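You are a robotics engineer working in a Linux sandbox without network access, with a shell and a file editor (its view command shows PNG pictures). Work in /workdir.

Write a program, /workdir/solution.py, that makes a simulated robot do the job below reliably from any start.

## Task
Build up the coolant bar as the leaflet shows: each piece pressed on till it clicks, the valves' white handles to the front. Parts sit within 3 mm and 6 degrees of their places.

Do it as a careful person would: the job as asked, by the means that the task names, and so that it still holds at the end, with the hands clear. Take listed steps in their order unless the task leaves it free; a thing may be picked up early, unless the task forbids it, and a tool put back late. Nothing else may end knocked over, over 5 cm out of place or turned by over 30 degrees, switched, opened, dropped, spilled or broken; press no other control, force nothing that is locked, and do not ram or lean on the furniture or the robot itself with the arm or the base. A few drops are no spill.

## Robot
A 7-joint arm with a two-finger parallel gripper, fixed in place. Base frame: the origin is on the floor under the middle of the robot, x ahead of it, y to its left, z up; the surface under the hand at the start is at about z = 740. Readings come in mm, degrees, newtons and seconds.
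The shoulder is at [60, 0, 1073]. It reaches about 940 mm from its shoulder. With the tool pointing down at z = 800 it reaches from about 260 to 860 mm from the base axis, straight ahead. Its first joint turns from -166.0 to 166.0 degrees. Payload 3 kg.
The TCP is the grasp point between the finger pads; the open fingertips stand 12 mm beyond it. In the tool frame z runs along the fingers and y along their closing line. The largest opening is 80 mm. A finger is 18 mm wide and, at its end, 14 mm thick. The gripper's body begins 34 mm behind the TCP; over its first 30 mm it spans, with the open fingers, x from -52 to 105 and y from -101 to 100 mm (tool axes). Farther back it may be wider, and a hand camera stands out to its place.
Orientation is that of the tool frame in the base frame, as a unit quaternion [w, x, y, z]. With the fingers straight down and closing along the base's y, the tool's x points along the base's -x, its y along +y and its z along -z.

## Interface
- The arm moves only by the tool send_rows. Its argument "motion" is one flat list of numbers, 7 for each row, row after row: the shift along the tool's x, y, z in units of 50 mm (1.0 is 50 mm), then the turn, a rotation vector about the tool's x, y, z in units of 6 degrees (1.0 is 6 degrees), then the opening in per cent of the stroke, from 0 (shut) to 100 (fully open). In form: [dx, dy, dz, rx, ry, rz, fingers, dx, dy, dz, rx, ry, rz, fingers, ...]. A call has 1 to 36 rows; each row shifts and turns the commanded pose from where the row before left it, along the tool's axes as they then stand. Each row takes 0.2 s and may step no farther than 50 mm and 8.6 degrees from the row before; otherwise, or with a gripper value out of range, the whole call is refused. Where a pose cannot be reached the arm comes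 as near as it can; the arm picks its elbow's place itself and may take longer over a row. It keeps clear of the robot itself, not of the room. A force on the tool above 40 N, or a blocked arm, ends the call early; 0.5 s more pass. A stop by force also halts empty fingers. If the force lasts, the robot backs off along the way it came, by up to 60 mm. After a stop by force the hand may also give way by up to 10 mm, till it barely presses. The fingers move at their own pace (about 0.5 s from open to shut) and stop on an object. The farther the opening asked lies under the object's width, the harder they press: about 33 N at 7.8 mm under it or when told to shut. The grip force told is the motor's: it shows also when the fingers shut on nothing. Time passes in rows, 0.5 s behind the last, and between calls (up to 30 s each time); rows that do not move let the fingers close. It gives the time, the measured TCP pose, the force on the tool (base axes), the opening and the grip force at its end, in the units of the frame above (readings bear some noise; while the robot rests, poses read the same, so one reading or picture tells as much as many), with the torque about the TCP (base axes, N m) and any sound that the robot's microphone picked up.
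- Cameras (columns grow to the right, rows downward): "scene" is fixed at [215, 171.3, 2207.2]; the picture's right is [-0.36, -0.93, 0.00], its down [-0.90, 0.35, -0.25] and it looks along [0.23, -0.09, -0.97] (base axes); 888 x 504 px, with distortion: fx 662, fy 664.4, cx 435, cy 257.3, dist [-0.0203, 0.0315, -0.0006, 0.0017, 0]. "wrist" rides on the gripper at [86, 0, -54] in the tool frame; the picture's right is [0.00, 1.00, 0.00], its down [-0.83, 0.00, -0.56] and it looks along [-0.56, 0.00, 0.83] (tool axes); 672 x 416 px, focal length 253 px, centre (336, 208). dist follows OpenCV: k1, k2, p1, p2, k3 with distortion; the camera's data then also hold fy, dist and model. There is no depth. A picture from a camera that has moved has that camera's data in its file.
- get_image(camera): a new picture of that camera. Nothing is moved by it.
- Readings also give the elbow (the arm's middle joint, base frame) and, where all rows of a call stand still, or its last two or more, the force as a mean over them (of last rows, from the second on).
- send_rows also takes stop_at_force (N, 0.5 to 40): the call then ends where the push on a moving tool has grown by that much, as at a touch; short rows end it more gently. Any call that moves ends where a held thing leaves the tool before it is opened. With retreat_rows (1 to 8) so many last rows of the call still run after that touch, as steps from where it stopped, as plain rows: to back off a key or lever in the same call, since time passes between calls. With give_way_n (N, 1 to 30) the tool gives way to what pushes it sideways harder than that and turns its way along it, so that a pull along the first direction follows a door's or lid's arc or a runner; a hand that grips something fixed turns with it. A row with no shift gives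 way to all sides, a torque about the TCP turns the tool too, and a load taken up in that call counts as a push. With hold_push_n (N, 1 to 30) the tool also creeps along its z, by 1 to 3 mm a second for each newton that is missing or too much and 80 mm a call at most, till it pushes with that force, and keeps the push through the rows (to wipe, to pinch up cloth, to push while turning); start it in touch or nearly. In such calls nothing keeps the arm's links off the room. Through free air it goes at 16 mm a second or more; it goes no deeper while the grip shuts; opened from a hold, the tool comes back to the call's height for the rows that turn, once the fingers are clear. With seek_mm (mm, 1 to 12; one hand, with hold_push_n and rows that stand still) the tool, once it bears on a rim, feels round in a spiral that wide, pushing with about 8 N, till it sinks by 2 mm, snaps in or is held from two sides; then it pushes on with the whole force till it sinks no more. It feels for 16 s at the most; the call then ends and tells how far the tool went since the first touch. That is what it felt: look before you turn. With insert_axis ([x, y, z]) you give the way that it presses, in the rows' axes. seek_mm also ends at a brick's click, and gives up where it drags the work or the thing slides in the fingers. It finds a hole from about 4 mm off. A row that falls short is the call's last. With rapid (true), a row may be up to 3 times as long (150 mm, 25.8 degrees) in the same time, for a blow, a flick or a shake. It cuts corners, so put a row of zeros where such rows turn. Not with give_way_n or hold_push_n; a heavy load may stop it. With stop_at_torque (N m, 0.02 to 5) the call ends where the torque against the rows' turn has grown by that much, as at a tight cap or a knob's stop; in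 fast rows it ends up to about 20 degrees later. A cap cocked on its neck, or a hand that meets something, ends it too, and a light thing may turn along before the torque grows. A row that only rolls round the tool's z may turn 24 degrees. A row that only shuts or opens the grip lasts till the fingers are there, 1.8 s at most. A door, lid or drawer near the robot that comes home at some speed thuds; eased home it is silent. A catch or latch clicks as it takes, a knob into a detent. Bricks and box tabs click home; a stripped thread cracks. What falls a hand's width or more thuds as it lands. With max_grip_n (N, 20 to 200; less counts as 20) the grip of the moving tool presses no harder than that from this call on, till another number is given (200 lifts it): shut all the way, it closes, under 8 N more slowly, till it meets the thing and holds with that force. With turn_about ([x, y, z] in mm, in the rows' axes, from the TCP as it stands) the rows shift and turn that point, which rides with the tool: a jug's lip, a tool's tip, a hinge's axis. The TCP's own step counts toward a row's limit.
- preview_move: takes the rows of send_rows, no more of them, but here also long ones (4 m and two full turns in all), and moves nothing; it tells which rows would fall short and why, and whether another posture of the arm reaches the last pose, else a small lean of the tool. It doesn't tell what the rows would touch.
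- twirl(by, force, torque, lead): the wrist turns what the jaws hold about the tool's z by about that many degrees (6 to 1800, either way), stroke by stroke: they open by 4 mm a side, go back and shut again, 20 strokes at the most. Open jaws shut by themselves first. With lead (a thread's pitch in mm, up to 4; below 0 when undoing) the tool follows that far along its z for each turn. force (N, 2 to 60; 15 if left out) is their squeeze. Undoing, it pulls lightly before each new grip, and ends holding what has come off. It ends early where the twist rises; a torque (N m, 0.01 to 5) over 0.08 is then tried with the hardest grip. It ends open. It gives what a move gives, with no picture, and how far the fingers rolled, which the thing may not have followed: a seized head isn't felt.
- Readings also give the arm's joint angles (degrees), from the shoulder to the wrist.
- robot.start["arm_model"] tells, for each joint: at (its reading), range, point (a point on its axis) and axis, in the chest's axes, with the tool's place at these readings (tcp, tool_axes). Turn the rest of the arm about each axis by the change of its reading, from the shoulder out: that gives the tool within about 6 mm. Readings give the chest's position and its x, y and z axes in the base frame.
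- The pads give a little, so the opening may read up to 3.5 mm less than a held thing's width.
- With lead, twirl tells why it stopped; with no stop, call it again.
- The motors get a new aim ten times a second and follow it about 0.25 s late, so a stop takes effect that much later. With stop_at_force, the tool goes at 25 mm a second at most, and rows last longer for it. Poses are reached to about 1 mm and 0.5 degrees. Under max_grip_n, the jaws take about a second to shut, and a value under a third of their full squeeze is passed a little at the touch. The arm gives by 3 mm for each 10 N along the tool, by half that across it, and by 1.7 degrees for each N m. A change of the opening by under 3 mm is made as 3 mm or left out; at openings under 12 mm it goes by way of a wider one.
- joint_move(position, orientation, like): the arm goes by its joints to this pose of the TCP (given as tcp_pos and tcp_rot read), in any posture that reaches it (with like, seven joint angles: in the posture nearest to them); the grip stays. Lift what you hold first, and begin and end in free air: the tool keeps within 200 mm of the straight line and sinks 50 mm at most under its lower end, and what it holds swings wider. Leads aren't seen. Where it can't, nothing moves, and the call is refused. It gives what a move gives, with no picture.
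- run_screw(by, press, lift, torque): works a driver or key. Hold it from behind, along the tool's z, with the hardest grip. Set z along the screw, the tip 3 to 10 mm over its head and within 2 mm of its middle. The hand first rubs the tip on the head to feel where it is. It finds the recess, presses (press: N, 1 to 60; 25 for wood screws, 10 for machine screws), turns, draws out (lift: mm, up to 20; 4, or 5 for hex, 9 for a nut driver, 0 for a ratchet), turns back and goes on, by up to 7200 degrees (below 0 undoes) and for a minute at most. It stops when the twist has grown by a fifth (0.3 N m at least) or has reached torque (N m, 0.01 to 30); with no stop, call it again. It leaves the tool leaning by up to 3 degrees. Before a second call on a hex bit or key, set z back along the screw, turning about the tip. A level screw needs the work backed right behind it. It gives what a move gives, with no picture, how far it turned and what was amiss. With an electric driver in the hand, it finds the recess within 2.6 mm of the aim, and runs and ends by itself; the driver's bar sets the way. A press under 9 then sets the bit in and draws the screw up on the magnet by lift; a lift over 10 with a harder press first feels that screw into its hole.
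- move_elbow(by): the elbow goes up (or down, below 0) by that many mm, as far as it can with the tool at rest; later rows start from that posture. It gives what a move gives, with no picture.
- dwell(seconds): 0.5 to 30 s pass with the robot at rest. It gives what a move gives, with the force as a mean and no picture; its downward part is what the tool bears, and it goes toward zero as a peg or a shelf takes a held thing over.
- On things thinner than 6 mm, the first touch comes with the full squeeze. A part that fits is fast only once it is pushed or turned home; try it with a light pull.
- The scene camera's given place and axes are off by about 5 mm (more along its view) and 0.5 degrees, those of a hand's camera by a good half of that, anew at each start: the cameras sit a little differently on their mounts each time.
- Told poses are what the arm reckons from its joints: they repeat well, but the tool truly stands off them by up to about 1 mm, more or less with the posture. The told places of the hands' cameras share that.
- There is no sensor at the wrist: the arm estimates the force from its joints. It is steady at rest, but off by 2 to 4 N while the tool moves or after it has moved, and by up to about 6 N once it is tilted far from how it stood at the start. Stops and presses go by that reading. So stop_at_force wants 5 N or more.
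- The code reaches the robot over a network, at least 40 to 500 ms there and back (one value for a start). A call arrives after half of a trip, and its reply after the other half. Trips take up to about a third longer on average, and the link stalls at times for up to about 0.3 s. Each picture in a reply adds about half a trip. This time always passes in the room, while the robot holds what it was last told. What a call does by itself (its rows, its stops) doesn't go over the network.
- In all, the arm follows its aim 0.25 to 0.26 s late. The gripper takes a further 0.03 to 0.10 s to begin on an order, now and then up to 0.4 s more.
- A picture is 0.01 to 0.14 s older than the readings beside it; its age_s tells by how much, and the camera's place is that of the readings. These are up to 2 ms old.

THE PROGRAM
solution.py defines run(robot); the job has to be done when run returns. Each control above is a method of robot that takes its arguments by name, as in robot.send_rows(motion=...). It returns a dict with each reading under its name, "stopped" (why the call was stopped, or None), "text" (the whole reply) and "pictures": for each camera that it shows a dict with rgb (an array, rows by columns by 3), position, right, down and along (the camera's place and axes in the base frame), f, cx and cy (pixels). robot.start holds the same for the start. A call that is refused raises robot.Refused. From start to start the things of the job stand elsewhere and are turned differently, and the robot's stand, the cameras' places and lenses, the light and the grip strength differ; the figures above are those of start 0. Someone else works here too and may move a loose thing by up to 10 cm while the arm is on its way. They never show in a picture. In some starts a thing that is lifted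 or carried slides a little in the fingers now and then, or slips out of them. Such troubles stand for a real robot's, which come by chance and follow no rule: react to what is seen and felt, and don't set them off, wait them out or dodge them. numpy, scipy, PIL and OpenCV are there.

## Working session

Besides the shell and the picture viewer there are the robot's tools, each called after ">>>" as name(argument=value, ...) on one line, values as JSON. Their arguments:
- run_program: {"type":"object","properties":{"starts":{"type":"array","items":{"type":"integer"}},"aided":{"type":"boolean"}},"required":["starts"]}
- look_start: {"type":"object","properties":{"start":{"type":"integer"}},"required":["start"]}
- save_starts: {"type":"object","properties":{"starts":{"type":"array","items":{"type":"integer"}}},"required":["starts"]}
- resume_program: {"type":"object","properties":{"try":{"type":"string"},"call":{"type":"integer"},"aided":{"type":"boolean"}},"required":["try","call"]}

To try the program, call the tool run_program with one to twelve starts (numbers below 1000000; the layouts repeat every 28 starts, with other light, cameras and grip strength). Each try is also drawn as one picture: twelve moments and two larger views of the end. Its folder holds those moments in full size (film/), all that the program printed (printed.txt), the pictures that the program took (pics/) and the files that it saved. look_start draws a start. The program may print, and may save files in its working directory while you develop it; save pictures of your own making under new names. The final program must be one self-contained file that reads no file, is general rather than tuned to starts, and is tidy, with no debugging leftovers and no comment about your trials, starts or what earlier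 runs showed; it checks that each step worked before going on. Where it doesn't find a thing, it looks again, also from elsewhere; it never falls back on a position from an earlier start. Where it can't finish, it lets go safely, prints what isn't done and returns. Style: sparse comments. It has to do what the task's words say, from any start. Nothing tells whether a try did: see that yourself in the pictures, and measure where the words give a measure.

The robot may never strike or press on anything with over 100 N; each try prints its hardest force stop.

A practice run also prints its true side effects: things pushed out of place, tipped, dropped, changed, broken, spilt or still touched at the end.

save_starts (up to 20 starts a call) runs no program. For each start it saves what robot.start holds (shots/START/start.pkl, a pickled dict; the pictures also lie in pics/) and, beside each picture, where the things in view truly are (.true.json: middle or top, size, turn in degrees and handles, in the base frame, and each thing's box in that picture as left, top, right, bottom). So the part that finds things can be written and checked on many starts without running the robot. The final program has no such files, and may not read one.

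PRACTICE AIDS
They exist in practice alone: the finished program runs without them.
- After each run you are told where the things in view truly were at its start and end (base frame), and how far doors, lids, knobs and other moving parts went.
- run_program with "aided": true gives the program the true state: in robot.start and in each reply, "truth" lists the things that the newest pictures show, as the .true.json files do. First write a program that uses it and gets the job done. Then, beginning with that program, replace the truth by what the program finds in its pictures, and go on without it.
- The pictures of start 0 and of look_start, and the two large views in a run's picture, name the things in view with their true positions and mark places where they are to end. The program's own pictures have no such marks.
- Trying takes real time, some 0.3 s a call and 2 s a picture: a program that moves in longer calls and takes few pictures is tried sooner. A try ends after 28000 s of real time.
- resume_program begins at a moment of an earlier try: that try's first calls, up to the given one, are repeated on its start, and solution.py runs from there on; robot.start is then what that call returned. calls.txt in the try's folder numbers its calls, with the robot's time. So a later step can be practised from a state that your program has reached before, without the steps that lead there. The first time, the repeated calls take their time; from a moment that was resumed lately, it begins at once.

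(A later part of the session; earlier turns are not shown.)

```bash
cd /workdir; wc -l src/*.py; cat src/f_arm.py; cat mk.sh
```

```text
   235 src/a_base.py
   118 src/b_shapes.py
   233 src/c_vision.py
   392 src/d_scene.py
   392 src/e_plan.py
   112 src/f_arm.py
   613 src/g_job.py
  2095 total


# ---------------------------------------------------------------- moving

class Arm:
    """The latest readings, and the pose that the robot has been told to hold: its aim."""

    def __init__(self, robot):
        self.robot, self.opening, self.clicked = robot, 80.0, False
        self.read(robot.start)
        self.aim = self.T

    def read(self, reply):
        w, x, y, z = reply["tcp_rot"]
        self.T = pose(Rotation.from_quat([x, y, z, w]).as_matrix(), reply["tcp_pos"])
        self.q, self.force, self.width = np.array(reply["joint angles"]), np.array(reply["force"]), reply["width"]
        heard = " ".join(row for row in reply.get("text", "").splitlines() if row.startswith("heard"))
        if "snap" in heard or "pop" in heard:
            self.clicked = heard.rfind("snap") > heard.rfind("pop")
        self.stopped = reply.get("stopped")
        if self.stopped:
            self.aim = self.T

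    @property
    def holds(self):
        return self.opening == 0 and self.width > 3

    def call(self, control, aim, **arguments):
        try:
            reply = getattr(self.robot, control)(**arguments)
        except self.robot.Refused as refusal:
            raise Refusal(f"a move was refused: {refusal}")
        self.aim = aim
        self.read(reply)
        if self.stopped and "stop_at_force" not in arguments:
            raise Trouble(f"a move was stopped: {self.stopped}")

    def send(self, path, **options):
        """Leads the aim along these poses."""
        for first in range(0, len(path), 36):
            part = path[first:first + 36]
            steps = inverse(np.concatenate([self.aim[None], part[:-1]])) @ part
            rows = np.column_stack([steps[:, :3, 3] / 50, rotvec(steps[:, :3, :3]) / 6,
                                    np.full(len(part), min(self.opening / 0.8, 100))])
            self.call("send_rows", part[-1], motion=rows.ravel().tolist(), **options)
            if self.stopped:
                return

    def aim_for(self, T):
        return pose(T[:3, :3] @ self.T[:3, :3].T @ self.aim[:3, :3], T[:3, 3] + self.aim[:3, 3] - self.T[:3, 3])

    def toward(self, T, mm=20, **options):
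        """Goes straight toward T, by so many mm a row. Returns False if the arm falls short."""
        self.send(line(self.aim, self.aim_for(T), mm, min(mm, 6)), **options)
        if self.stopped or apart(self.T, T)[0] < 8:
            return True
        self.aim = self.T
        return False

    def move(self, T, mm=20, **options):
        if not self.toward(T, mm, **options):
            raise Trouble("the arm fell short")

    def settle(self, T, mm=12):
        for _ in range(3):
            self.move(T, mm)
            shift, rot = apart(self.T, T)
            if shift < 0.45 and rot < 0.35:
                break

    def grip(self, opening):
        if opening != self.opening:
            self.opening = opening
            self.send(np.array([self.aim] * 2))

    def travel(self, route):
        for goal in route:
            for q in strides(self.q, goal):
                T = tool_pose(q)
                x, y, z, w = Rotation.from_matrix(T[:3, :3]).as_quat().tolist()
                self.call("joint_move", T, position=T[:3, 3].tolist(), orientation=[w, x, y, z], like=q.tolist())
        self.call("dwell", self.aim, seconds=0.5)

    def touch(self):
        """Comes down onto something just below, until it bears a few newtons. Returns whether it does."""
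        idle = self.force[2]
        for _ in range(9):
            self.send(shifted(self.aim, -EZ)[None])
            if self.force[2] - idle > 5:
                return True
        return False

    def press(self, home):
        """Pushes straight down toward a tool pose until there is a click, then takes the load off.

        It gives up early if the part bears on top of the ball instead of going over it.
        """
        free_aim, idle = self.aim_for(home), self.force[2]
        lead, height = np.zeros(6), self.T[2, 3] - home[2, 3]
        self.clicked = False
        while not self.clicked:
            push, above = self.force[2] - idle, self.T[2, 3] - home[2, 3]
            if push > (8 if above > 8.8 else 33) or above < -5 or height < -30:
                break
            height -= 2.5 if push < 10 else 1.5
            lead += 0.7 * np.r_[(home - self.T)[:2, 3], 0, rotvec(home[:3, :3] @ self.T[:3, :3].T)]
            lead = np.clip(lead, -0.6 - 0.15 * max(push, 0), 0.6 + 0.15 * max(push, 0))
            aim = pose(twist(lead)[:3, :3] @ free_aim[:3, :3], free_aim[:3, 3] + lead[:3] + height * EZ)
            self.send(line(self.aim, aim, 1.3))
        rest = self.T[2, 3] - home[2, 3] + 0.03 * (self.force[2] - idle)
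        self.send(line(self.aim, shifted(free_aim, rest * EZ), 3))
        return self.clicked
#!/bin/bash
cd /workdir; cat src/[a-y]_*.py > solution.py
[ "$1" = final ] || cat dev/hook.py >> solution.py
python3 -m py_compile solution.py && python3 -c "exec(open('solution.py').read())" && wc -l solution.py
```

```bash
cd /workdir; sed -n 1,420p src/g_job.py
```

```text
# ---------------------------------------------------------------- the job

STACKS = {BLACK: ["cap"], RED: ["red valve", "long pipe", "jet"], GREEN: ["green valve", "short pipe", "fan"],
          YELLOW: ["yellow valve", "medium pipe", "rose"]}
STEPS = [["cap"], ["red valve", "green valve", "yellow valve"], ["short pipe", "medium pipe", "long pipe"],
         ["fan", "rose", "jet"]]
PORT_OF = {name: port for port, stack in STACKS.items() for name in stack}
ENDS = [stack[-1] for stack in STACKS.values()]

# Camera stations: mm ahead of the robot and left of the bar's middle, height, bearing and pitch.
OVERVIEW = [(430, -35, 1130, 0, 56), (430, 295, 1130, 15, 56), (720, 305, 1170, 190, 90), (720, -35, 1170, 180, 90),
            (720, -375, 1170, 170, 90), (430, -365, 1130, -15, 56)]
OUTSKIRTS = [(500, -600, 1130, -40, 70), (330, -250, 1130, -20, 85), (330, 0, 1130, 0, 85), (330, 250, 1130, 20, 85),
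             (500, 550, 1130, 40, 70), (650, 150, 1130, 30, 56), (650, -200, 1130, -30, 56)]


@dataclass
class Load:
    name: str
    grip: np.ndarray
    width: float
    opening: float


class Job:
    def __init__(self, robot):
        self.robot, self.arm, self.lens, self.load = robot, Arm(robot), None, None
        self.bearing = bench_heading(robot.start["pictures"]["scene"])
        self.scene = Scene(self.bearing)
        self.things, self.mounted = self.scene.things, self.scene.mounted
        self.planner = Planner(self.scene, self.arm)
        self.shunned = {name: [] for name in PARTS}
        self.shifts, self.judged = dict.fromkeys(PARTS, 0), dict.fromkeys(PARTS, np.zeros(3))
        self.unchecked, self.reviewed = [], False

    # ---- where things belong

    def place(self, name):
        stack = STACKS[PORT_OF[name]]
        rise = sum(PARTS[below].length - SEAT - 6.6 for below in stack[:stack.index(name)])
        return self.things["bar"].T @ pose(p=(PORTS[PORT_OF[name]], 0, PORT_HEIGHT + rise))

    def goals(self, name):
        period = {"valve": 360, "fan": 180}.get(kind(name), 15)
        return [(1.5 * (yaw % period > 0), self.place(name) @ pose(turn(EZ, yaw))) for yaw in range(0, 360, 15)]

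    def stack(self, port):
        return [name for name in STACKS[port] if name in self.mounted]

    def ball(self, name):
        """Where the ball is that a part sits on, or is next to go on."""
        names = self.stack(PORT_OF[name])
        for below in names[:STACKS[PORT_OF[name]].index(name)][-1:]:
            return apply(self.things[below].T, (PARTS[below].length - 6.6) * EZ)
        return apply(self.things["bar"].T, (PORTS[PORT_OF[name]], 0, PORT_HEIGHT + SEAT))

    def rise(self, name):
        return apply(self.things[name].T, SEAT * EZ)[2] - self.ball(name)[2]

    def righted(self, name, keep_spin=False):
        """The pose that a mounted part should have, at the height of the ball below it."""
        T, place = self.things[name].T, self.place(name)
        R = swing(T[:3, 2], EZ) @ T[:3, :3]
        if keyed(name) and not keep_spin:
            flipped = name == "fan" and R[:, 0] @ place[:3, 0] < 0
            R = place[:3, :3] @ turn(EZ, 180 * flipped)
        return pose(R, np.r_[place[:2, 3], self.ball(name)[2] - SEAT])

    def unseated(self, name):
        """How far a mounted part stands too high on its ball, as a share of what is let pass."""
        return self.rise(name) / (1.5 if name == self.stack(PORT_OF[name])[-1] else 3.5)

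    def misfit(self, name):
        """How far a mounted part is off its place, as a share of what is let pass."""
        T, right, shape = self.things[name].T, self.righted(name), PARTS[name]
        awaits = name not in ENDS and name == self.stack(PORT_OF[name])[-1]
        point = EZ * (shape.length - 6.6) if awaits else shape.middle
        offset = np.linalg.norm(apply(T - right, point)[:2])
        return max(offset / (1.4 if awaits else 1.7), apart(T, right)[1] / 3.4, self.unseated(name))

    # ---- moving and looking

    def travel(self, q):
        """Goes to a posture by its joints; where the robot refuses that, by a higher way or in a straight line."""
        balls, bodies = hand(self.arm.width), self.scene.others()
        if self.load:
            balls = np.r_[balls, carried(inverse(self.load.grip), hull(PARTS[self.load.name]))]
        for leeway in range(4):
            try:
                return self.arm.travel(self.planner.route(self.arm.q, q, balls, bodies, leeway))
            except Refusal:
                pass
        self.planner.refused.append(q)
        path = line(self.arm.T, tool_pose(q), 8, 4)
        track = follow(self.arm.q, path)
        if track is None or min(self.planner.room(carried(path, balls), bodies).min(),
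                                self.planner.arm_room(track, bodies).min()) < 10:
            raise Trouble("the robot found no way to a pose")
        self.arm.move(path[-1])

    def view(self):
        picture = self.robot.get_image(camera="wrist")["pictures"]["wrist"]
        self.lens = self.lens or Lens(picture["rgb"])
        return View(picture, self.arm.width, self.lens)

    def look(self, choices):
        """A picture from the first of these tool poses that is within easy reach, in a list; or none."""
        bodies = self.scene.others()
        for limit in (3, 14):
            for T in choices:
                if self.planner.room(carried(T[None], hand(80)), bodies, 20)[0] > 15:
                    found = self.planner.posture(T, [], bodies)
                    if found and found[0] < limit:
                        self.travel(found[1])
                        return [self.view()]
        return []

    def tour(self, stations):
        bar, views = self.things["bar"].T, []
        for ahead, left, height, bearing, pitch in stations:
            spot = bar[:3, 1] * ahead + bar[:3, 0] * (bar[:3, 0] @ bar[:3, 3] - left)
            views += self.look([camera_at(spot * scale + height * EZ, heading(bar[:3, 1]) + bearing, pitch)
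                                for scale in (1, 0.92, 0.84)])
        if not views:
            raise Trouble("the bench could not be looked at")
        return views

    def find_bar(self):
        for aside in (0, 30, -30, 60, -60, 100, -100, 140, -140):
            bearing = self.bearing + aside
            views = self.look([camera_at(level(bearing) * 430 + 1130 * EZ, bearing, 56)])
            if views and self.scene.find_bar(views):
                self.scene.centre_on(heading(self.things["bar"].middle))
                return
        raise Trouble("the bar was not found")

    def calibrate(self, views):
        joints = [free(body) if name in PARTS else flat(body, 0.4) for name, body in self.things.items()]
        adjust(views, joints, self.scene.others(), (6, 4, 3, 2, 2), wobble=0.4, calibrate=True)
        for view in views:
            view.mask_hand()

    def first_survey(self):
        self.find_bar()
        views = self.tour(OVERVIEW)
        self.scene.find_bar(views)
        self.scene.find_boards(views)
        self.calibrate(views)
        self.scene.find_all(views)
        top, back = apply(self.things["bar"].T, PORT_HEIGHT * EZ), heading(self.things["bar"].T[:3, 1])
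        for bearing, pitch in ((-75, 56), (0, 30), (75, 56), (180, 80)):
            views += self.look([vantage(top, back + bearing + aside, pitch, distance)
                                for distance in (190, 240, 300) for aside in (0, 15, -15)])
        self.calibrate(views)
        self.survey(views)

    def survey(self, views=None):
        """Finds all loose things anew."""
        self.arm.grip(80)
        views = views or self.tour(OVERVIEW)
        if self.scene.find_all(views):
            self.scene.find_all(views + self.tour(OUTSKIRTS))

    # ---- the stacks on the bar

    def fit_stack(self, names, views, lift=0.3, spinning=tuple(PARTS)):
        """Fits a stack as a chain of ball joints, with the pictures tied to the bar. Returns each part's share."""
        bodies = [self.things[name] for name in names]
        joints = [([self.things["bar"]], pose(), np.zeros(6))]
        for i, (name, body) in enumerate(zip(names, bodies)):
            joints.append((bodies[i:], pose(p=apply(body.T, SEAT * EZ)), np.array([0.03, 0.03, lift, 5, 5, 0])))
            if keyed(name) and name in spinning:
                joints.append(([body], body.T, np.array([0, 0, 0, 0, 0, 10])))
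        return adjust(views, joints, self.scene.others(), (7, 5, 3, 2, 2), wobble=1.0)[1:]

    def rechain(self, port, views=(), perched=None):
        """Seats each part of a stack on the ball below it; with views, at the tilt that they show."""
        for name in self.stack(port):
            body, ball = self.things[name], self.ball(name) + PERCH * EZ * (name == perched)
            body.T = shifted(body.T, ball - apply(body.T, SEAT * EZ))
            if views:
                leans = corners(np.arange(-40, 41, 2.5), np.arange(-40, 41, 2.5), (0,))
                R = turn(leans + 1e-6 * EX, np.linalg.norm(leans, axis=1)) @ swing(body.T[:3, 2], EZ) @ body.T[:3, :3]
                poses = pose(R, ball - SEAT * R[:, :, 2])
                body.T = poses[filling(name, poses, views).argmax()]

    def best_fit(self, port, views, perched=None):
        """Fits a stack from several first guesses. Returns the parts' shares and poses."""
        names, fits = self.stack(port), []
        self.rechain(port, perched=perched)
        for tries in range(4):
            if tries == 2:
                if max(min(shares) for shares, _ in fits) > 0.65:
                    break
                self.rechain(port, views, perched)
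            for name in filter(keyed, names if tries else ()):
                spin(self.things[name], views)
            fits.append((self.fit_stack(names, views, 1 if perched else 0.3), [self.things[name].T for name in names]))
        return max(fits, key=lambda fit: sum(fit[0]))

    def inspect(self, port):
        """Measures a stack from two sides. Parts that are not on it no longer count as mounted."""
        names = self.stack(port)
        top = apply(self.place(names[-1]), PARTS[names[-1]].length * EZ)
        span, back = top[2] - BENCH - 40, heading(self.things["bar"].T[:3, 1])
        self.arm.grip(80)
        views = []
        for side in np.array([1, -1]) * (np.sign(self.arm.T[:3, 0] @ self.things["bar"].T[:3, 0]) or 1):
            views += self.look([vantage(top - span * 0.4 * EZ, back + side * bearing, pitch, 125 + 0.45 * span + extra)
                                for extra in (0, 40, 90) for pitch in (36, 48) for bearing in (42, 28, 56)])
        if not views:
            raise Trouble("a stack could not be looked at")
        shares, poses = self.best_fit(port, views)
        for name in [name for name, share in zip(names, shares) if share < 0.6][:1]:
            other = self.best_fit(port, views, perched=name)
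            shares, poses = other if sum(other[0]) > sum(shares) + 0.15 else (shares, poses)
        for name, T in zip(names, poses):
            self.things[name].T = T
        for i, share in enumerate(self.fit_stack(names, views, lift=1.5)):
            if share < 0.35:
                self.mounted -= set(names[i:])
                raise Trouble(f"the {names[i]} is not on its ball")

    def straighten(self, name, keep_spin):
        """Steers a part just pressed on to its place, by sight. The fingers hide a nozzle, so its pipe is watched."""
        body, port = self.things[name], PORT_OF[name]
        names = [other for other in self.stack(port) if other not in ENDS]
        spinning = [name] if angle(self.arm.T[:3, 2], -EZ) < 50 else []
        for _ in range(3 * bool(names)):
            view = self.view()
            if self.fit_stack(names, [view], spinning=spinning)[-1] < 0.45:
                break
            self.rechain(port)
            right = self.righted(name, keep_spin)
            ends = np.outer((SEAT, body.shape.length), EZ)
            if np.linalg.norm(apply(right - body.T, ends)[:, :2], axis=1).max() < 0.6 and apart(right, body.T)[1] < 1.2:
                break
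            self.steer(name, right, view.shift)

    def steer(self, name, T, shift):
        """Moves the gripped part of a stack to a pose. One that is not clicked home is lifted and pressed on anew."""
        arm, body, names = self.arm, self.things[name], self.stack(PORT_OF[name])
        goal = shifted(T @ inverse(body.T) @ shifted(arm.T, shift), -shift)
        arm.move(shifted(goal, self.rise(name) * EZ), 3)
        if not arm.clicked:
            arm.move(shifted(goal, (PERCH + 1) * EZ), 3)
            arm.press(goal)
        body.T = T
        for below in (self.things[other] for other in names[:names.index(name)][-1:]):
            foot = apply(below.T, SEAT * EZ)
            below.T = turned(below.T, swing(below.T[:3, 2], apply(T, SEAT * EZ) - foot), foot)
        self.rechain(PORT_OF[name])

    def trim(self, name):
        """Grips a mounted part again and sets it right. Returns whether it could be reached."""
        right, body = self.righted(name), self.things[name]
        plan = self.planner.plan(name, nudge=right @ inverse(body.T), shun=self.shunned[name])
        if plan is None:
            return False
        self.shunned[name].append(plan.start.T)
        self.arm.grip(plan.opening)
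        self.travel(plan.start.back)
        self.arm.move(backed(plan.start.T, NEAR))
        shift = self.anchor(self.view(), PORT_OF[name])
        self.close_on(name, plan, shift)
        self.arm.clicked = self.unseated(name) < 1
        self.steer(name, right, shift)
        self.let_go(plan.opening)
        return True

    def true_up(self, port):
        for tries in range(7 * bool(self.stack(port))):
            self.inspect(port)
            askew = [name for name in self.stack(port) if self.misfit(name) > (1 if tries < 3 else 1.25)]
            if tries == 6 or not any(self.trim(name) for name in askew):
                return

    def anchor(self, view, port):
        """How far the hand truly is off its told place, judged by the bar and a stack on it."""
        bodies = [self.things[name] for name in ["bar"] + self.stack(port)]
        others = self.scene.others()
        if self.load:
            others.append(Body(PARTS[self.load.name], view.tool @ inverse(self.load.grip)))
        adjust([view], [(bodies, pose(), np.zeros(6))], others, (6, 4, 3, 2), wobble=0.7)
        return view.shift

    # ---- taking and putting

    def reach(self, T, name):
        self.arm.settle(backed(T, 24))
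        for _ in range(3):
            self.arm.move(T, 5, stop_at_force=10)
            if apart(self.arm.T, T)[0] < (3 if self.arm.stopped else 1.6):
                return
            if self.arm.stopped:
                raise Trouble(f"the fingers met something on their way to the {name}")

    def close_on(self, name, plan, shift=np.zeros(3)):
        arm = self.arm
        arm.grip(plan.opening)
        self.reach(shifted(plan.start.T, -shift), name)
        arm.grip(0)
        if abs(arm.width - plan.width + 0.5) > 2.8:
            self.let_go(plan.opening)
            raise Trouble(f"the grip missed the {name}")

    def let_go(self, opening):
        self.arm.grip(opening)
        self.load = None
        self.arm.move(backed(self.arm.T, 25), 8)
        self.arm.toward(backed(self.arm.T, FAR - 25))

    def watch(self, name, plan):
        """Two pictures on the way in, to check a loose part and its neighbours."""
        self.arm.grip(plan.opening)
        self.travel(plan.start.back)
        views, middle = [], self.things[name].middle
        for distance in (FAR, NEAR):
            if views:
                self.arm.move(backed(plan.start.T, distance))
            views.append(self.view())
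            if self.scene.disturbed(views[-1], middle):
                raise Trouble("something has been moved")
        self.scene.find_close(name, views)
        if name not in self.things:
            raise Trouble(f"the {name} is not where it was")

    def take(self, name, plan, goals):
        """Picks a part up. Returns False if, seen from close by, it can't be taken to these goals."""
        for _ in range(3):
            self.watch(name, plan)
            earlier, plan = plan, self.planner.plan(name, goals, like=plan.start.T, shun=self.shunned[name])
            shift, rot = apart(plan.start.T, earlier.start.T) if plan else (np.inf, np.inf)
            if shift < 16 and rot < 20:
                break
            self.arm.move(backed(earlier.start.T, FAR))
            if plan is None:
                return False
        else:
            raise Trouble(f"the {name} could not be made out")
        self.shunned[name].append(plan.start.T)
        self.arm.move(backed(plan.start.T, NEAR))
        self.close_on(name, plan)
        self.load = Load(name, plan.grip, plan.width, plan.opening)
        del self.things[name]
        self.arm.toward(shifted(self.arm.T, LIFT * EZ), 10)
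        return True

    def in_hand(self, view):
        """Where the tool is in the held part's frame."""
        load, tool = self.load, view.tool
        held, pads = tool @ inverse(load.grip), backed(tool, -4)
        gripped = apply(inverse(held), pads[:3, 3])
        face = apply(tool, corners(np.linspace(-9, 9, 5), (view.width / 2,), np.linspace(-6, 12, 4)))

        def merit(poses):
            slides = np.linalg.norm(apply(poses, gripped) - pads[:3, 3], axis=1)
            gaps = PARTS[load.name].distances(apply(inverse(poses), face)).min((1, 2))
            costs = slides / 60 + angle(poses[:, :3, 2], held[:3, 2]) / 400 + np.clip(np.abs(gaps) - 1, 0, 1.5) / 5
            return filling(load.name, poses, [view]) - costs

        def fit(T):
            body = Body(Shape([piece for piece in PARTS[load.name].pieces if piece[0] != WHITE]), T)
            joint = [body], pads, np.array([1, 0.3, 1, 0.3, 2, 0.3])
            share = adjust([view], [joint], self.scene.others(), (10, 7, 5, 3, 2, 2))[0]
            return share, 0.5 * share + merit(body.T[None])[0], body.T

        share, score, T = fit(held)
        fits = [(score + 0.25, T) if share > 0.3 else (score, held)]
        for tilt in range(-60, 61, 15) if share < 0.6 or abs(view.width - load.width) > 2.5 else ():
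            slides = corners(np.arange(-18, 19, 2), np.arange(-12, 27, 2), (tilt - 5, tilt, tilt + 5))
            poses = pads @ pose(turn(EY, slides[:, 2]), slides[:, [0, 0, 1]] * (1, 0, 1)) @ inverse(pads) @ held
            share, score, T = fit(poses[merit(poses).argmax()])
            fits += [(score, T)] * int(share > 0.45)
        T = max(fits, key=lambda found: found[0])[1]
        if np.linalg.norm(gripped) < 20 and apart(T, held)[1] < 9:
            T = shifted(held, apply(T, SEAT * EZ) - apply(held, SEAT * EZ))
        return inverse(T) @ tool

    def holds_fast(self, view):
        """Measures the part in the hand anew, and tells whether it still sits about as it did."""
        load = self.load
        if not self.arm.holds:
            raise Trouble(f"the {load.name} has slipped out")
        before, load.grip = load.grip, self.in_hand(view)
        load.width, load.opening = self.arm.width + 0.5, max(load.opening, self.arm.width + 6)
        shift, rot = apart(load.grip, before)
        return shift < 3.5 and rot < 5

    def carry(self, goals):
        """Brings the held part over one of these goals, and returns that."""
        load = self.load
        for _ in range(3):
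            stance = self.planner.landing(load.name, load.grip, load.width, load.opening, goals)
            if stance is None:
                break
            self.travel(stance.up)
            goal = stance.T @ inverse(load.grip)
            if self.holds_fast(self.view()):
                return goal
        raise Trouble(f"the {load.name} can't be set down as it is held")

    def mount(self):
        """Presses the held part onto its ball."""
        arm, load, name = self.arm, self.load, self.load.name
        port = PORT_OF[name]
        for _ in range(3):
            home = self.carry(self.goals(name))
            home = pose(home[:3, :3], self.ball(name) - SEAT * EZ)
            arm.move(shifted(home @ load.grip, 24 * EZ), 12)
            view = self.view()
            if self.holds_fast(view):
                break
            arm.move(shifted(arm.T, (LIFT - 24) * EZ), 12)
        else:
            raise Trouble(f"the {name} keeps sliding in the fingers")
        T = shifted(home @ load.grip, -self.anchor(view, port))
        self.unchecked.append(port)
```

```bash
cd /workdir; sed -n 420,620p src/g_job.py
```

```text
        self.unchecked.append(port)
        depth = level(heading(T[:3, 3] - view.eye))  # the one way in which the picture can't place the part
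        for offset in (0, 2.6, -2.6):
            arm.move(shifted(arm.T, max(T[2, 3] + 14 - arm.T[2, 3], 0) * EZ), 6)
            arm.settle(shifted(T, 14 * EZ + offset * depth), 6)
            if arm.press(shifted(T, offset * depth)):
                break
        else:
            raise Trouble(f"the {name} did not click")
        self.things[name] = Body(PARTS[name], home)
        self.mounted.add(name)
        self.load, self.shunned[name] = None, []
        self.straighten(name, apart(home, self.righted(name))[1] > 10)
        self.let_go(load.opening)

    def park(self):
        """Puts the held part down on a free stretch of the bench."""
        arm, load = self.arm, self.load
        goal = self.carry(self.planner.parking(load.name, load.grip))
        arm.move(shifted(goal @ load.grip, 12 * EZ), 10)
        arm.move(goal @ load.grip, 3, stop_at_force=7)
        self.things[load.name] = Body(PARTS[load.name], self.scene.rested(load.name, arm.T @ inverse(load.grip)))
        self.shunned[load.name] = []
        self.let_go(load.opening)

    def relocate(self, name):
        """Lifts a part to a free stretch of the bench. Returns whether there was a way to try."""
        goals = self.planner.parking(name)
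        plan = self.planner.plan(name, goals, shun=self.shunned[name])
        if plan and self.take(name, plan, goals):
            self.park()
        return plan is not None

    def push(self, name, on_top=False):
        """Slides a part out of a corner, from behind or by its top. Returns whether there was a way to try."""
        arm, plan = self.arm, self.planner.shove(name, on_top)
        if plan:
            self.watch(name, plan)
            arm.move(backed(plan.start.T, FAR))
            plan = self.planner.shove(name, on_top)
        if plan is None:
            return False
        arm.grip(plan.opening)
        self.travel(plan.start.back)
        self.reach(plan.start.T, name)
        if not on_top or arm.touch():
            stroke = (plan.end.T - plan.start.T)[:3, 3] * (1, 1, 0)
            arm.send(line(arm.aim, shifted(arm.aim, stroke), 4), stop_at_force=15 if on_top else 9)
            arm.move(shifted(arm.T, 6 * EZ if on_top else -2 * unit(stroke)), 3)
        self.let_go(plan.opening)
        self.survey()
        return True

    def stroke(self, name):
        return self.push(name, on_top=True)

    def loosen(self, names):
        """Makes one of these parts easier to take: by lifting it, by sliding it, or by clearing a neighbour away."""
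        loose = [name for name in PARTS if name in self.things and name not in self.mounted]
        beside = [other for other in loose for name in names if other not in names
                  and self.things[other].distance(self.things[name].middle[None])[0] < 70]
        for way, choice in ((self.relocate, names), (self.push, names), (self.relocate, beside), (self.stroke, names)):
            for name in choice:
                if self.shifts[name] < 16 and way(name):
                    self.shifts[name] += 1
                    return True
        return False

    # ---- the order of work

    def outlook(self, name):
        """A planner for the bench as it will be when this part's turn comes."""
        scene, order = copy.copy(self.scene), list(itertools.chain(*STEPS))
        scene.things = {**self.things, **{n: Body(PARTS[n], self.place(n)) for n in order[:order.index(name)]}}
        return Planner(scene, self.arm)

    def clear_ahead(self, name):
        """Moves a part now if the stacks would later stand in the way of taking it."""
        later = self.outlook(name)
        plan = later.plan(name, self.goals(name))
        if self.shifts[name] < 12 and (plan is None or plan.cost > 14 and self.shifts[name] < 2):
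            self.shifts[name] += 1
            if self.relocate(name) or not (plan or later.plan(name, later.parking(name))) and self.loosen([name]):
                return
        self.judged[name] = self.things[name].middle

    def advance(self, names):
        """Mounts one of these parts, or makes one of them easier to take."""
        for name in names:
            plan = self.planner.plan(name, self.goals(name), shun=self.shunned[name])
            if plan:
                if self.take(name, plan, self.goals(name)):
                    self.mount()
                else:
                    self.loosen([name])
                return
        if not self.loosen(names):
            raise Trouble(f"the {names[0]} can't be reached")

    def search_place(self, name):
        """Looks for a part that is nowhere on the bench on its own ball."""
        self.things[name] = Body(PARTS[name], self.place(name))
        self.mounted.add(name)
        self.unchecked.append(PORT_OF[name])

    def proceed(self):
        """Does the next thing that is to be done. Returns False if there is none."""
        waiting = [[name for name in step if name not in self.mounted] for step in STEPS]
        loose = list(itertools.chain(*waiting))
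        unjudged = [name for name in loose if name in self.things
                    and np.linalg.norm(self.things[name].middle - self.judged[name]) > 8]
        if "bar" not in self.things:
            self.first_survey()
        elif self.unchecked:
            self.true_up(self.unchecked[0])
            del self.unchecked[0]
        elif unjudged:
            self.clear_ahead(unjudged[0])
        elif loose:
            due = next(step for step in waiting if step)
            found = [name for name in due if name in self.things]
            if found:
                self.advance(found)
            else:
                self.search_place(due[0])
        elif not self.reviewed:
            self.unchecked, self.reviewed = list(STACKS), True
        else:
            return False
        return True

    def withdraw(self):
        """Gets the hand out into free air by the clearest way, and empties it."""
        arm, bodies = self.arm, self.scene.others()
        if self.load and arm.holds:
            arm.move(shifted(arm.T, 30 * EZ), 6, stop_at_force=25)
            self.park()
            return
        self.load = None
        if arm.holds:
            arm.grip(min(arm.width + 9, 80))
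        balls, back = hand(arm.width), -arm.T[:3, 2]
        if self.planner.room(carried(arm.T[None], hand(80)), bodies, 30)[0] < 25:
            paths = [line(arm.T, shifted(arm.T, 70 * unit(way)), 7) for way in (back, EZ, back + EZ, back + 0.3 * EZ)]
            rooms = [self.planner.room(carried(path, balls), bodies, 15).sum() - 100 * (follow(arm.q, path) is None)
                     for path in paths]
            arm.toward(paths[int(np.argmax(rooms))][-1], 6, stop_at_force=20)

    def recover(self):
        self.withdraw()
        if "bar" in self.things:
            self.survey()

    def build(self):
        troubles, most, shaken = 0, 0, False
        while troubles < 14:
            try:
                if shaken:
                    self.recover()
                    shaken = False
                elif not self.proceed():
                    break
            except Trouble as trouble:
                print(f"Trying again: {trouble}.")
                troubles, shaken = troubles + 1, True
            if not self.unchecked and len(self.mounted) > most:
                troubles, most = 0, len(self.mounted)
        self.finish()

    def set_down(self):
        """The last resort with a part in the hand: lowers it until it touches, and lets go."""
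        if self.load:
            self.arm.toward(shifted(self.arm.T, (BENCH - self.arm.T[2, 3]) * EZ), 5, stop_at_force=7)
            self.let_go(self.load.opening)

    def stand_clear(self):
        if "bar" in self.things:
            self.tour(OVERVIEW[:1])

    def finish(self):
        """Leaves the hand empty and clear, and tells what isn't done."""
        for step in (self.withdraw, self.set_down, self.stand_clear):
            try:
                step()
            except Trouble as trouble:
                print(f"While drawing back: {trouble}.")
        faults = [f"the {name} is not on" for name in PARTS if name not in self.mounted]
        faults += [f"the {name} sits askew" for name in self.mounted if self.misfit(name) > 1.6]
        faults += [f"the {STACKS[port][0]}'s stack is unchecked" for port in self.unchecked]
        print("Not done: " + ", ".join(faults) + "." if faults else "The coolant bar is built.")


def run(robot):
    Job(robot).build()
```

```bash
cd /workdir; cat src/d_scene.py
```

```text
# ---------------------------------------------------------------- finding things

CELL = 4.0
SUPPORTS = (BENCH, BENCH + 12)
RESTING = {"cap": (0, 90, 180), "valve": (0, 93), "pipe": (0, 90), "jet": (0, 105), "fan": (0, 104, 180),
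           "rose": (0, 82, 180)}


def kind(name):
    return name.split()[-1]


def keyed(name):
    return kind(name) in ("valve", "fan")


def bench_heading(picture):
    """Roughly where the bench lies, from the fixed camera's picture."""
    radius, bearing = np.meshgrid(np.arange(250, 1100, 10.0), np.arange(-150, 150, 1.0))
    spots = level(bearing) * radius[..., None]
    P = (spots + BENCH * EZ - picture["position"]) @ np.array([picture[k] for k in ("right", "down", "along")]).T
    a, b, _ = chroma(sample(picture["rgb"], P[..., :2] / P[..., 2:] * picture["f"] + (picture["cx"], picture["cy"])))
    wood = ndimage.binary_opening((a > 0.09) & (b > 0.11), iterations=2)
    if wood.sum() < 300:
        return heading(np.asarray(picture["along"]))
    moments = cv2.moments(cv2.convexHull(spots[wood][:, :2].astype(np.float32)))
    return heading(np.array([moments["m10"], moments["m01"]]))


def laid(shape, R, spot, support):
    """Pose of a shape with its middle over a spot and its lowest point on a support."""
    return pose(R, np.r_[spot[:2] - (R @ shape.middle)[:2], support - (shape.points @ R[2]).min()])


def resting(name, propped=False):
    """Orientations in which a part comes to rest, on its own or propped against something."""
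    found = []
    for tilt in RESTING[kind(name)] + (25, 50, 72, 125, 150, 180) * propped:
        upright = tilt % 180 == 0
        spins = (17, 163) if kind(name) == "valve" and not upright else (0, 90) if name == "fan" and propped else (0,)
        yaws = np.arange(0, 360, 15) if not upright else (0, 60, 120) if name == "fan" else (0,)
        lie = turn(EX if name == "fan" else EY, tilt)
        found += [turn(EZ, yaw) @ lie @ turn(EZ, spin) for spin in spins for yaw in yaws]
    return np.array(found)


def probes(shape):
    """Points that fill a shape, and points just outside its sides and ends."""
    steps = np.arange(-26, 27, 2.5)
    grid = corners(steps, steps, np.arange(-6, shape.length + 7, 2.5))
    d = shape.distances(grid)[:, [colour == shape.colour for colour, _ in shape.pieces]].min(1)
    pick = np.random.default_rng(0).permutation
    return pick(grid[d < -1.5])[:90], pick(grid[(d > 4) & (d < 7)])[:70]


PROBES = {name: probes(shape) for name, shape in PARTS.items()}


def heap(mask, height, face=None):
    """An obstacle over some cells: their distance map, its top, and a plane that it stays behind."""
    return ndimage.distance_transform_edt(~mask) * CELL - CELL, BENCH + height, face


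def leaflet_face(spots):
    """The plane of the leaning leaflet, if these cells end toward the robot in an edge as long as its foot."""
    rim = cv2.approxPolyDP(cv2.convexHull(spots[:, :2].astype(np.float32)), 10, True)[:, 0]
    for a, b in zip(rim, np.roll(rim, 1, 0)):
        normal = level(heading(b - a) + 90)
        normal *= -np.sign(normal[:2] @ a)
        edge = (spots @ normal).max()
        if 370 < np.linalg.norm(b - a) < 460 and normal[:2] @ unit(a + b) < -0.8 and edge < normal[:2] @ a + 20:
            return np.r_[normal + 0.42 * EZ, -edge - 6 - 0.42 * BENCH] / np.hypot(1, 0.42)
    return None


class Scene:
    """What stands on the bench."""

    def __init__(self, bearing):
        self.centre_on(bearing)
        self.things = {}
        self.mounted = set()
        self.bench = np.ones(self.grid.shape[:2], bool)
        self.heaps = [heap(self.bench, 275)]

    def centre_on(self, bearing):
        steps = np.arange(-860, 860, CELL)
        self.grid = np.stack(np.meshgrid(steps, steps, [0.0], indexing="ij"), -1)[:, :, 0] + 650 * level(bearing)

    def others(self, *names):
        return [body for name, body in self.things.items() if name not in names]

    def space(self, name):
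        """For each cell, how far it is to the bench's edge or to anything but this part."""
        return ndimage.distance_transform_edt(self.bench & ~self.footprint(self.others(name), 0)) * CELL

    def cell(self, points):
        index = np.round((points[..., :2] - self.grid[0, 0, :2]) / CELL).astype(int)
        return tuple(np.moveaxis(np.clip(index, 0, len(self.grid) - 1), -1, 0))

    def plane(self, views, height):
        return np.array([view.at(self.grid + height * EZ) for view in views])

    def footprint(self, bodies, margin):
        canvas = np.zeros(self.bench.shape, np.uint8)
        for body in bodies:
            paint(canvas, [(apply(body.T, V) - self.grid[0, 0])[:, 1::-1] / CELL for _, V in body.shape.pieces])
        return grown(canvas, int(margin / CELL))

    def find_bar(self, views):
        labels = self.plane(views, BENCH + 45)
        seen = np.maximum((labels != UNSEEN).sum(0), 2)
        votes = {c: ndimage.gaussian_filter((labels == c).sum(0) / seen, 2.0) for c in PORTS}
        spots = self.grid[votes[RED] > 0.08]
        yaws = np.arange(0, 360, 1.0)
        places = {c: spots[:, None] + level(yaws) * (x - PORTS[RED]) for c, x in PORTS.items()}
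        scores = np.prod([votes[c][self.cell(places[c])] + 0.01 for c in PORTS], 0)
        if scores.size == 0 or scores.max() < 1e-4:
            return False
        i, k = np.unravel_index(scores.argmax(), scores.shape)
        bar = Body(BAR, pose(turn(EZ, yaws[k]), spots[i] - level(yaws[k]) * PORTS[RED] + BENCH * EZ))
        if adjust(views, [flat(bar, 0.5)], reaches=(8, 6, 4, 3, 2, 2), calibrate=True)[0] < 0.35:
            return False
        self.things["bar"] = bar
        return True

    def find_boards(self, views):
        top = self.plane(views, BENCH + 12)
        bare = (top == WOOD).any(0)
        white = (top == WHITE).sum(0) / np.maximum((top != UNSEEN).sum(0), 1)
        inner = np.where(bare, -1.0, white) * ~self.footprint([self.things["bar"]], 4)
        outer = (self.plane(views, BENCH) == WOOD).any(0) * 1.0
        inner, outer = (image[::2, ::2].astype(np.float32) for image in (inner, outer))
        window = corners(*[np.arange(-18, 19) * 2 * CELL] * 2, (0,))
        for name, shape in BOARDS.items():
            self.things.pop(name, None)
            scores = []
            for yaw in range(0, 180, 4):
                d = (np.abs(window @ turn(EZ, yaw))[:, :2] - shape.halves[0, :2]).max(1).reshape(37, 37)
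                fill, rim = d < -3, (d > 3) & (d < 16)
                score = cv2.filter2D(inner, -1, fill / fill.sum()) + cv2.filter2D(outer, -1, rim / rim.sum())
                scores.append((score.max(), yaw, score.argmax()))
            score, yaw, index = max(scores)
            if score < 1.2:
                continue
            spot = self.grid[::2, ::2].reshape(-1, 3)[index] + BENCH * EZ
            tries = [Body(shape, pose(turn(EZ, yaw + quarter), spot)) for quarter in (0, 90)]
            shares = [adjust(views, [flat(body)], self.others(), (8, 6, 4, 2, 2)) for body in tries]
            self.things[name] = tries[int(np.argmax(shares))]
            inner[self.footprint([self.things[name]], 0)[::2, ::2]] = -1

    def find_heaps(self, views):
        """Marks the bench top, and on it whatever is neither part nor board: tall things and low ones."""
        labels = self.plane(views, BENCH)
        bare = (labels == WOOD).any(0)
        regions, _ = ndimage.label(ndimage.binary_opening(bare, iterations=2))
        largest = regions == np.bincount(regions[regions > 0]).argmax()
        bare &= grown(largest, 4)
        self.bench = ~grown(paint(np.zeros(bare.shape, np.uint8), [np.argwhere(largest)[:, ::-1]]) == 0, 4)
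        covered = ~bare & (labels != UNSEEN).any(0) & ~self.footprint(self.others(), 8)
        pale = ndimage.binary_closing((labels == WHITE).any(0), iterations=4)
        far = np.linalg.norm(self.grid, axis=-1) > 480
        tall = ndimage.binary_opening(covered & pale & far, np.ones((13, 13)))
        tall = ndimage.binary_fill_holes(ndimage.binary_dilation(tall, iterations=8, mask=covered))
        low = ndimage.binary_opening(covered & self.bench & ~tall, np.ones((2, 2)))
        regions, count = ndimage.label(tall & self.bench)
        self.bench &= ~tall & (np.linalg.norm(self.grid, axis=-1) < 1080)
        self.heaps = []
        for region in (regions == i + 1 for i in range(count)):
            face = leaflet_face(self.grid[region])
            if face is not None:
                self.heaps.append(heap(region, 275, face))
                tall &= ~grown(region, 6)
        self.heaps += [heap(mask, height) for mask, height in ((tall, 275), (low, 22)) if mask.any()]

    def evidence(self, view, colour, point, others):
        """For each pixel: +1 if it shows the colour, -1 if it rules the colour out, else 0."""
        labels = view.labels
        weights = (labels == colour).astype(np.float32) - ((labels == WOOD) | (labels == WHITE))
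        return weights * ~grown(view.clutter(point, 120, (BLACK, RED, GREEN, YELLOW, BLUE), others), 1)

    def clusters(self, views, colour, others):
        """Groups of bench cells over which the views agree on a colour."""
        hits = np.zeros(self.bench.shape, bool)
        for height in (752, 764, 778):
            labels = self.plane(views, height)
            yes, no = (labels == colour).sum(0), np.isin(labels, (WOOD, WHITE)).sum(0)
            hits |= (yes >= min(2, len(views))) & ((labels == WOOD).sum(0) <= yes // 3) & (no <= yes)
        fixed = [body for body in others if body.shape is BAR or body.shape.colour == colour]
        hits &= self.bench & ~self.footprint(fixed, 0)
        regions, count = ndimage.label(grown(hits, 2))
        groups = [self.grid[hits & (regions == i + 1)] for i in range(count)]
        return sorted((spots for spots in groups if 6 <= len(spots) < 1500), key=len, reverse=True)[:12]

    def guesses(self, names, views, spots, weights, propped):
        """For each part, the resting poses that best fill what is seen over a group of cells."""
        low = np.r_[spots.min(0)[:2] - 20, BENCH]
        high = np.r_[spots.max(0)[:2] + 20, BENCH + 20 + max(PARTS[name].length for name in names)]
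        axes = [np.arange(a, b, 2.5) for a, b in zip(low, high)]
        voxels = np.stack(np.meshgrid(*axes, indexing="ij"), -1)
        votes = np.array([sample(w, view.project(voxels).reshape(len(voxels), -1, 2), False)
                          for view, w in zip(views, weights)]).reshape((-1,) + voxels.shape[:3])
        field = np.pad((votes.sum(0) - (votes < 0).sum(0)) / np.maximum((votes != 0).sum(0), 2), 1, constant_values=-2)
        field = np.maximum(field, -1)

        def read(points):
            index = np.clip(np.round((points - low) / 2.5).astype(int) + 1, 0, np.array(field.shape) - 1)
            return field[index[..., 0], index[..., 1], index[..., 2]]

        for name in names:
            shape, (fill, rim) = PARTS[name], PROBES[name]
            poses, scores = [], []
            for R, support in itertools.product(resting(name, propped), SUPPORTS):
                T = laid(shape, R, np.zeros(2), support)
                good = spots[read(spots + apply(T, shape.middle)) > -0.3]
                if len(good):
                    score = (read(good[:, None] + apply(T, fill)).mean(1)
                             - 0.5 * np.maximum(read(good[:, None] + apply(T, rim)), 0).mean(1))
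                    poses.append(shifted(T, good[score.argmax()]))
                    scores.append(score.max())
            kept = []
            for i in np.argsort(scores)[::-1]:
                if scores[i] < max(-0.05, max(scores) - 0.4):
                    break
                body, upright = Body(shape, poses[i]), abs(poses[i][2, 2]) > 0.9
                if (upright or len(kept) < 5) and all(
                        angle(body.T[:3, 2], k.T[:3, 2]) > 25 or np.linalg.norm(body.middle - k.middle) > 15
                        for k in kept):
                    kept.append(body)
                    yield scores[i] + 0.1 * upright, name, Body(shape, poses[i])

    def pixels(self, body, views, weights, colour):
        """The evidence under a body's silhouette, and the pixels that it claims."""
        gain, claimed = np.zeros(2), []
        for i, (view, w) in enumerate(zip(views, weights)):
            index = np.flatnonzero(view.silhouette(body, colour))
            values = w.ravel()[index]
            gain += (values > 0).sum(), (values < 0).sum()
            claimed.append(index[values > 0] + i * w.size)
        return gain, np.concatenate(claimed)

    def refine(self, name, body, views, others):
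        adjust(views, [free(body)], others, (5, 4, 3))
        starts, fits = [body.T], []
        if keyed(name):
            spin(body, views)
            starts += [body.T] * int(apart(body.T, starts[0])[1] > 8)
        for T in starts:
            body.T = T
            fits.append((adjust(views, [free(body, 4, 12)], others, (4, 3, 2, 2))[0], body.T))
        share, body.T = max(fits, key=lambda fit: fit[0])
        return share

    def find_parts(self, names, views, near=None, propped=False):
        """Looks for parts of one colour, anywhere or near a point. Those that aren't seen are struck off."""
        colour, others = PARTS[names[0]].colour, self.others(*names)
        options = {name: [(0.0, None, np.zeros(0, int))] for name in names}
        guesses = []
        for spots in self.clusters(views, colour, others):
            if near is None or np.linalg.norm((spots - near)[:, :2], axis=1).min() < 30:
                weights = [self.evidence(view, colour, spots.mean(0) + (BENCH + 15) * EZ, others) for view in views]
                guesses += [guess + (weights,) for guess in self.guesses(names, views, spots, weights, propped)]
        for name in names:
            ranked = sorted((guess for guess in guesses if guess[1] == name), key=lambda guess: -guess[0])[:7]
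            if near is not None and name in self.things:
                weights = [self.evidence(view, colour, near, others) for view in views]
                ranked.insert(0, (1.0, name, Body(PARTS[name], self.things[name].T), weights))
            for score, _, body, weights in ranked:
                if len(options[name]) > 3 and score < ranked[1][0] - 0.3:
                    break
                share = self.refine(name, body, views, others)
                (yes, no), claimed = self.pixels(body, views, weights, colour)
                sunk = BENCH - apply(body.T, body.shape.points)[:, 2].min()
                if yes > 1.2 * no and share > 0.45 and -30 < sunk < 5:
                    favour = 1.3 if name == "cap" and body.T[2, 2] > 0.85 else 1
                    options[name].append(((yes - no) * share * favour, body, claimed))
        options = list(options.values())
        total = np.zeros([len(found) for found in options])
        for i, found in enumerate(options):
            total += np.expand_dims([o[0] for o in found], [a for a in range(len(names)) if a != i])
            for k in range(i):
                shared = [[len(np.intersect1d(a[2], b[2], True)) for b in found] for a in options[k]]
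                total -= 1.5 * np.expand_dims(shared, [a for a in range(len(names)) if a not in (i, k)])
        for name, found, choice in zip(names, options, np.unravel_index(total.argmax(), total.shape)):
            self.things.pop(name, None)
            if found[choice][1] is not None:
                self.things[name] = found[choice][1]

    def rested(self, name, T, eye=None):
        """The nearest pose in which a part rests by itself, on the same line of sight if an eye is given."""
        shape, up, ups = PARTS[name], T[2, :3], resting(name)[:, 2]
        if kind(name) != "valve":
            ups = ups @ turn(EZ, 180 * (up[1] < 0) if name == "fan" else heading(-up)).T
        R, middle = swing(T[:3, :3] @ ups[angle(ups, up).argmin()], EZ) @ T[:3, :3], apply(T, shape.middle)
        below = np.array([[*middle[:2], BENCH + 6]])
        on_board = any(self.things[n].distance(below)[0] < 0 for n in BOARDS if n in self.things)
        T = laid(shape, R, middle, SUPPORTS[on_board])
        ray = -EZ if eye is None else unit(middle - eye)
        return shifted(T, (apply(T, shape.middle) - middle)[2] * ray * (1, 1, 0) / min(ray[2], -0.5))

    def find_close(self, name, views):
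        """Fits a loose part again. Pictures from one side hardly show its height, so resting poses are favoured."""
        known, others = self.things[name], self.others(name)

        def fit(T, favour):
            body = Body(known.shape, T)
            return adjust(views, [flat(body, 0.1)], others)[0] + favour, body

        rest = self.rested(name, known.T)
        sure = np.linalg.norm(apply(rest - known.T, known.shape.points), axis=1).max() < 4
        fits = [fit(rest if sure else known.T, 0.15)]
        if fits[0][0] < 0.9:
            self.find_parts([name], views, known.middle)
            if name in self.things:
                T = self.things.pop(name).T
                fits += [fit(self.rested(name, T, views[-1].eye), 0.1), fit(T, 0)]
        share, body = max(fits, key=lambda found: found[0])
        if share > 0.55:
            self.things[name] = body

    def disturbed(self, view, point):
        """Whether a loose thing near a point is no longer where it was."""
        for name, body in self.things.items():
            if name == "bar" or name in self.mounted or np.linalg.norm(body.middle - point) > 130 + body.shape.span:
                continue
            if name in BOARDS:
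                top = corners(*[np.linspace(6 - half, half - 6, 12) for half in body.shape.halves[0, :2]], (12,))
                labels = view.at(apply(body.T, top)[None])
                gone, there = (labels == WOOD).sum(), (labels == WHITE).sum() / 6
            else:
                weights = self.evidence(view, body.shape.colour, body.middle, self.others(name))
                votes = sample(weights, view.project(apply(body.T, PROBES[name][0])[None]), False)
                gone, there = (votes < 0).sum() / 2, (votes > 0).sum()
            if gone > max(there, 12):
                return True
        return False

    def find_all(self, views):
        """Everything but the bar and what is mounted on it. Returns the parts that weren't found."""
        loose = [name for name in PARTS if name not in self.mounted]
        for name in loose:
            self.things.pop(name, None)
        self.find_boards(views)
        self.find_heaps(views)
        for colour in (RED, GREEN, YELLOW, BLUE, BLACK):
            names = [name for name in loose if PARTS[name].colour == colour]
            if names:
                self.find_parts(names, views)
        for name in loose:
            body = self.things.get(name)
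            if body is None:
                self.find_parts([name], views, propped=True)
            elif min(o.distance(apply(body.T, body.shape.points)).min() for o in self.others(name, *BOARDS)) < 15:
                self.find_parts([name], views, body.middle)
        self.find_heaps(views)
        return [name for name in loose if name not in self.things]


def filling(name, poses, views):
    """How well a part fills its colour in the pictures, at each of these poses."""
    colour, (fill, rim), scores = PARTS[name].colour, PROBES[name], np.zeros(len(poses))
    behind = [label for label in (WOOD, WHITE) if label not in PARTS[name].colours]
    for view in views:
        inner, outer = view.at(apply(poses, fill)), view.at(apply(poses, rim))
        scores += ((inner == colour) * 1.0 - np.isin(inner, behind)).mean(1) - 0.3 * (outer == colour).mean(1)
    return scores


def spin(body, views):
    """Turns a valve or the fan about its axis to where the pictures show its handle or blade."""
    shape = body.shape
    turns = body.T @ pose(turn(EZ, np.arange(0, 360, 6.0)))
    scores = np.zeros(len(turns))
    for view in views:
        if shape.colour == BLUE:
            labels = view.at(apply(turns, corners((-15, -11, 11, 15), (0,), (36, 40, 43))))
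            scores += ((labels == BLUE) * 1.0 - np.isin(labels, (WOOD, WHITE))).sum(1)
            continue
        inner = apply(turns, corners((-1.5, 1.5), (-26, -23, -20), (20, 24, 28, 32, 35)))
        rim = apply(turns, np.r_[corners((-3, 3), (-28.4,), (19, 25, 31, 37)),
                                 corners((-3, 3), (-25, -19), (16.5, 38.8))])
        core = view.silhouette(body, shape.colour)
        labels, over = view.at(inner), sample(core.view(np.uint8), view.project(inner), False) > 0
        facing = (turns[:, :3, 1] @ unit(body.middle - view.eye) > 0)[:, None]
        covering = facing * ((labels == WHITE) * 1.0 - (labels == shape.colour))
        scores += np.where(over, covering, -1.0 * (labels == WOOD)).sum(1)
        slope = np.hypot(*np.gradient(np.log(view.rgb.mean(-1) + 10)))
        contrast = (np.minimum(slope / 0.05, 1) - 0.5) * ~grown(core, 2) * (view.labels != UNSEEN)
        scores += 2 * sample(contrast.astype(np.float32), view.project(rim)).sum(1)
    body.T = turns[ndimage.gaussian_filter1d(scores, 2, mode="wrap").argmax()]
```

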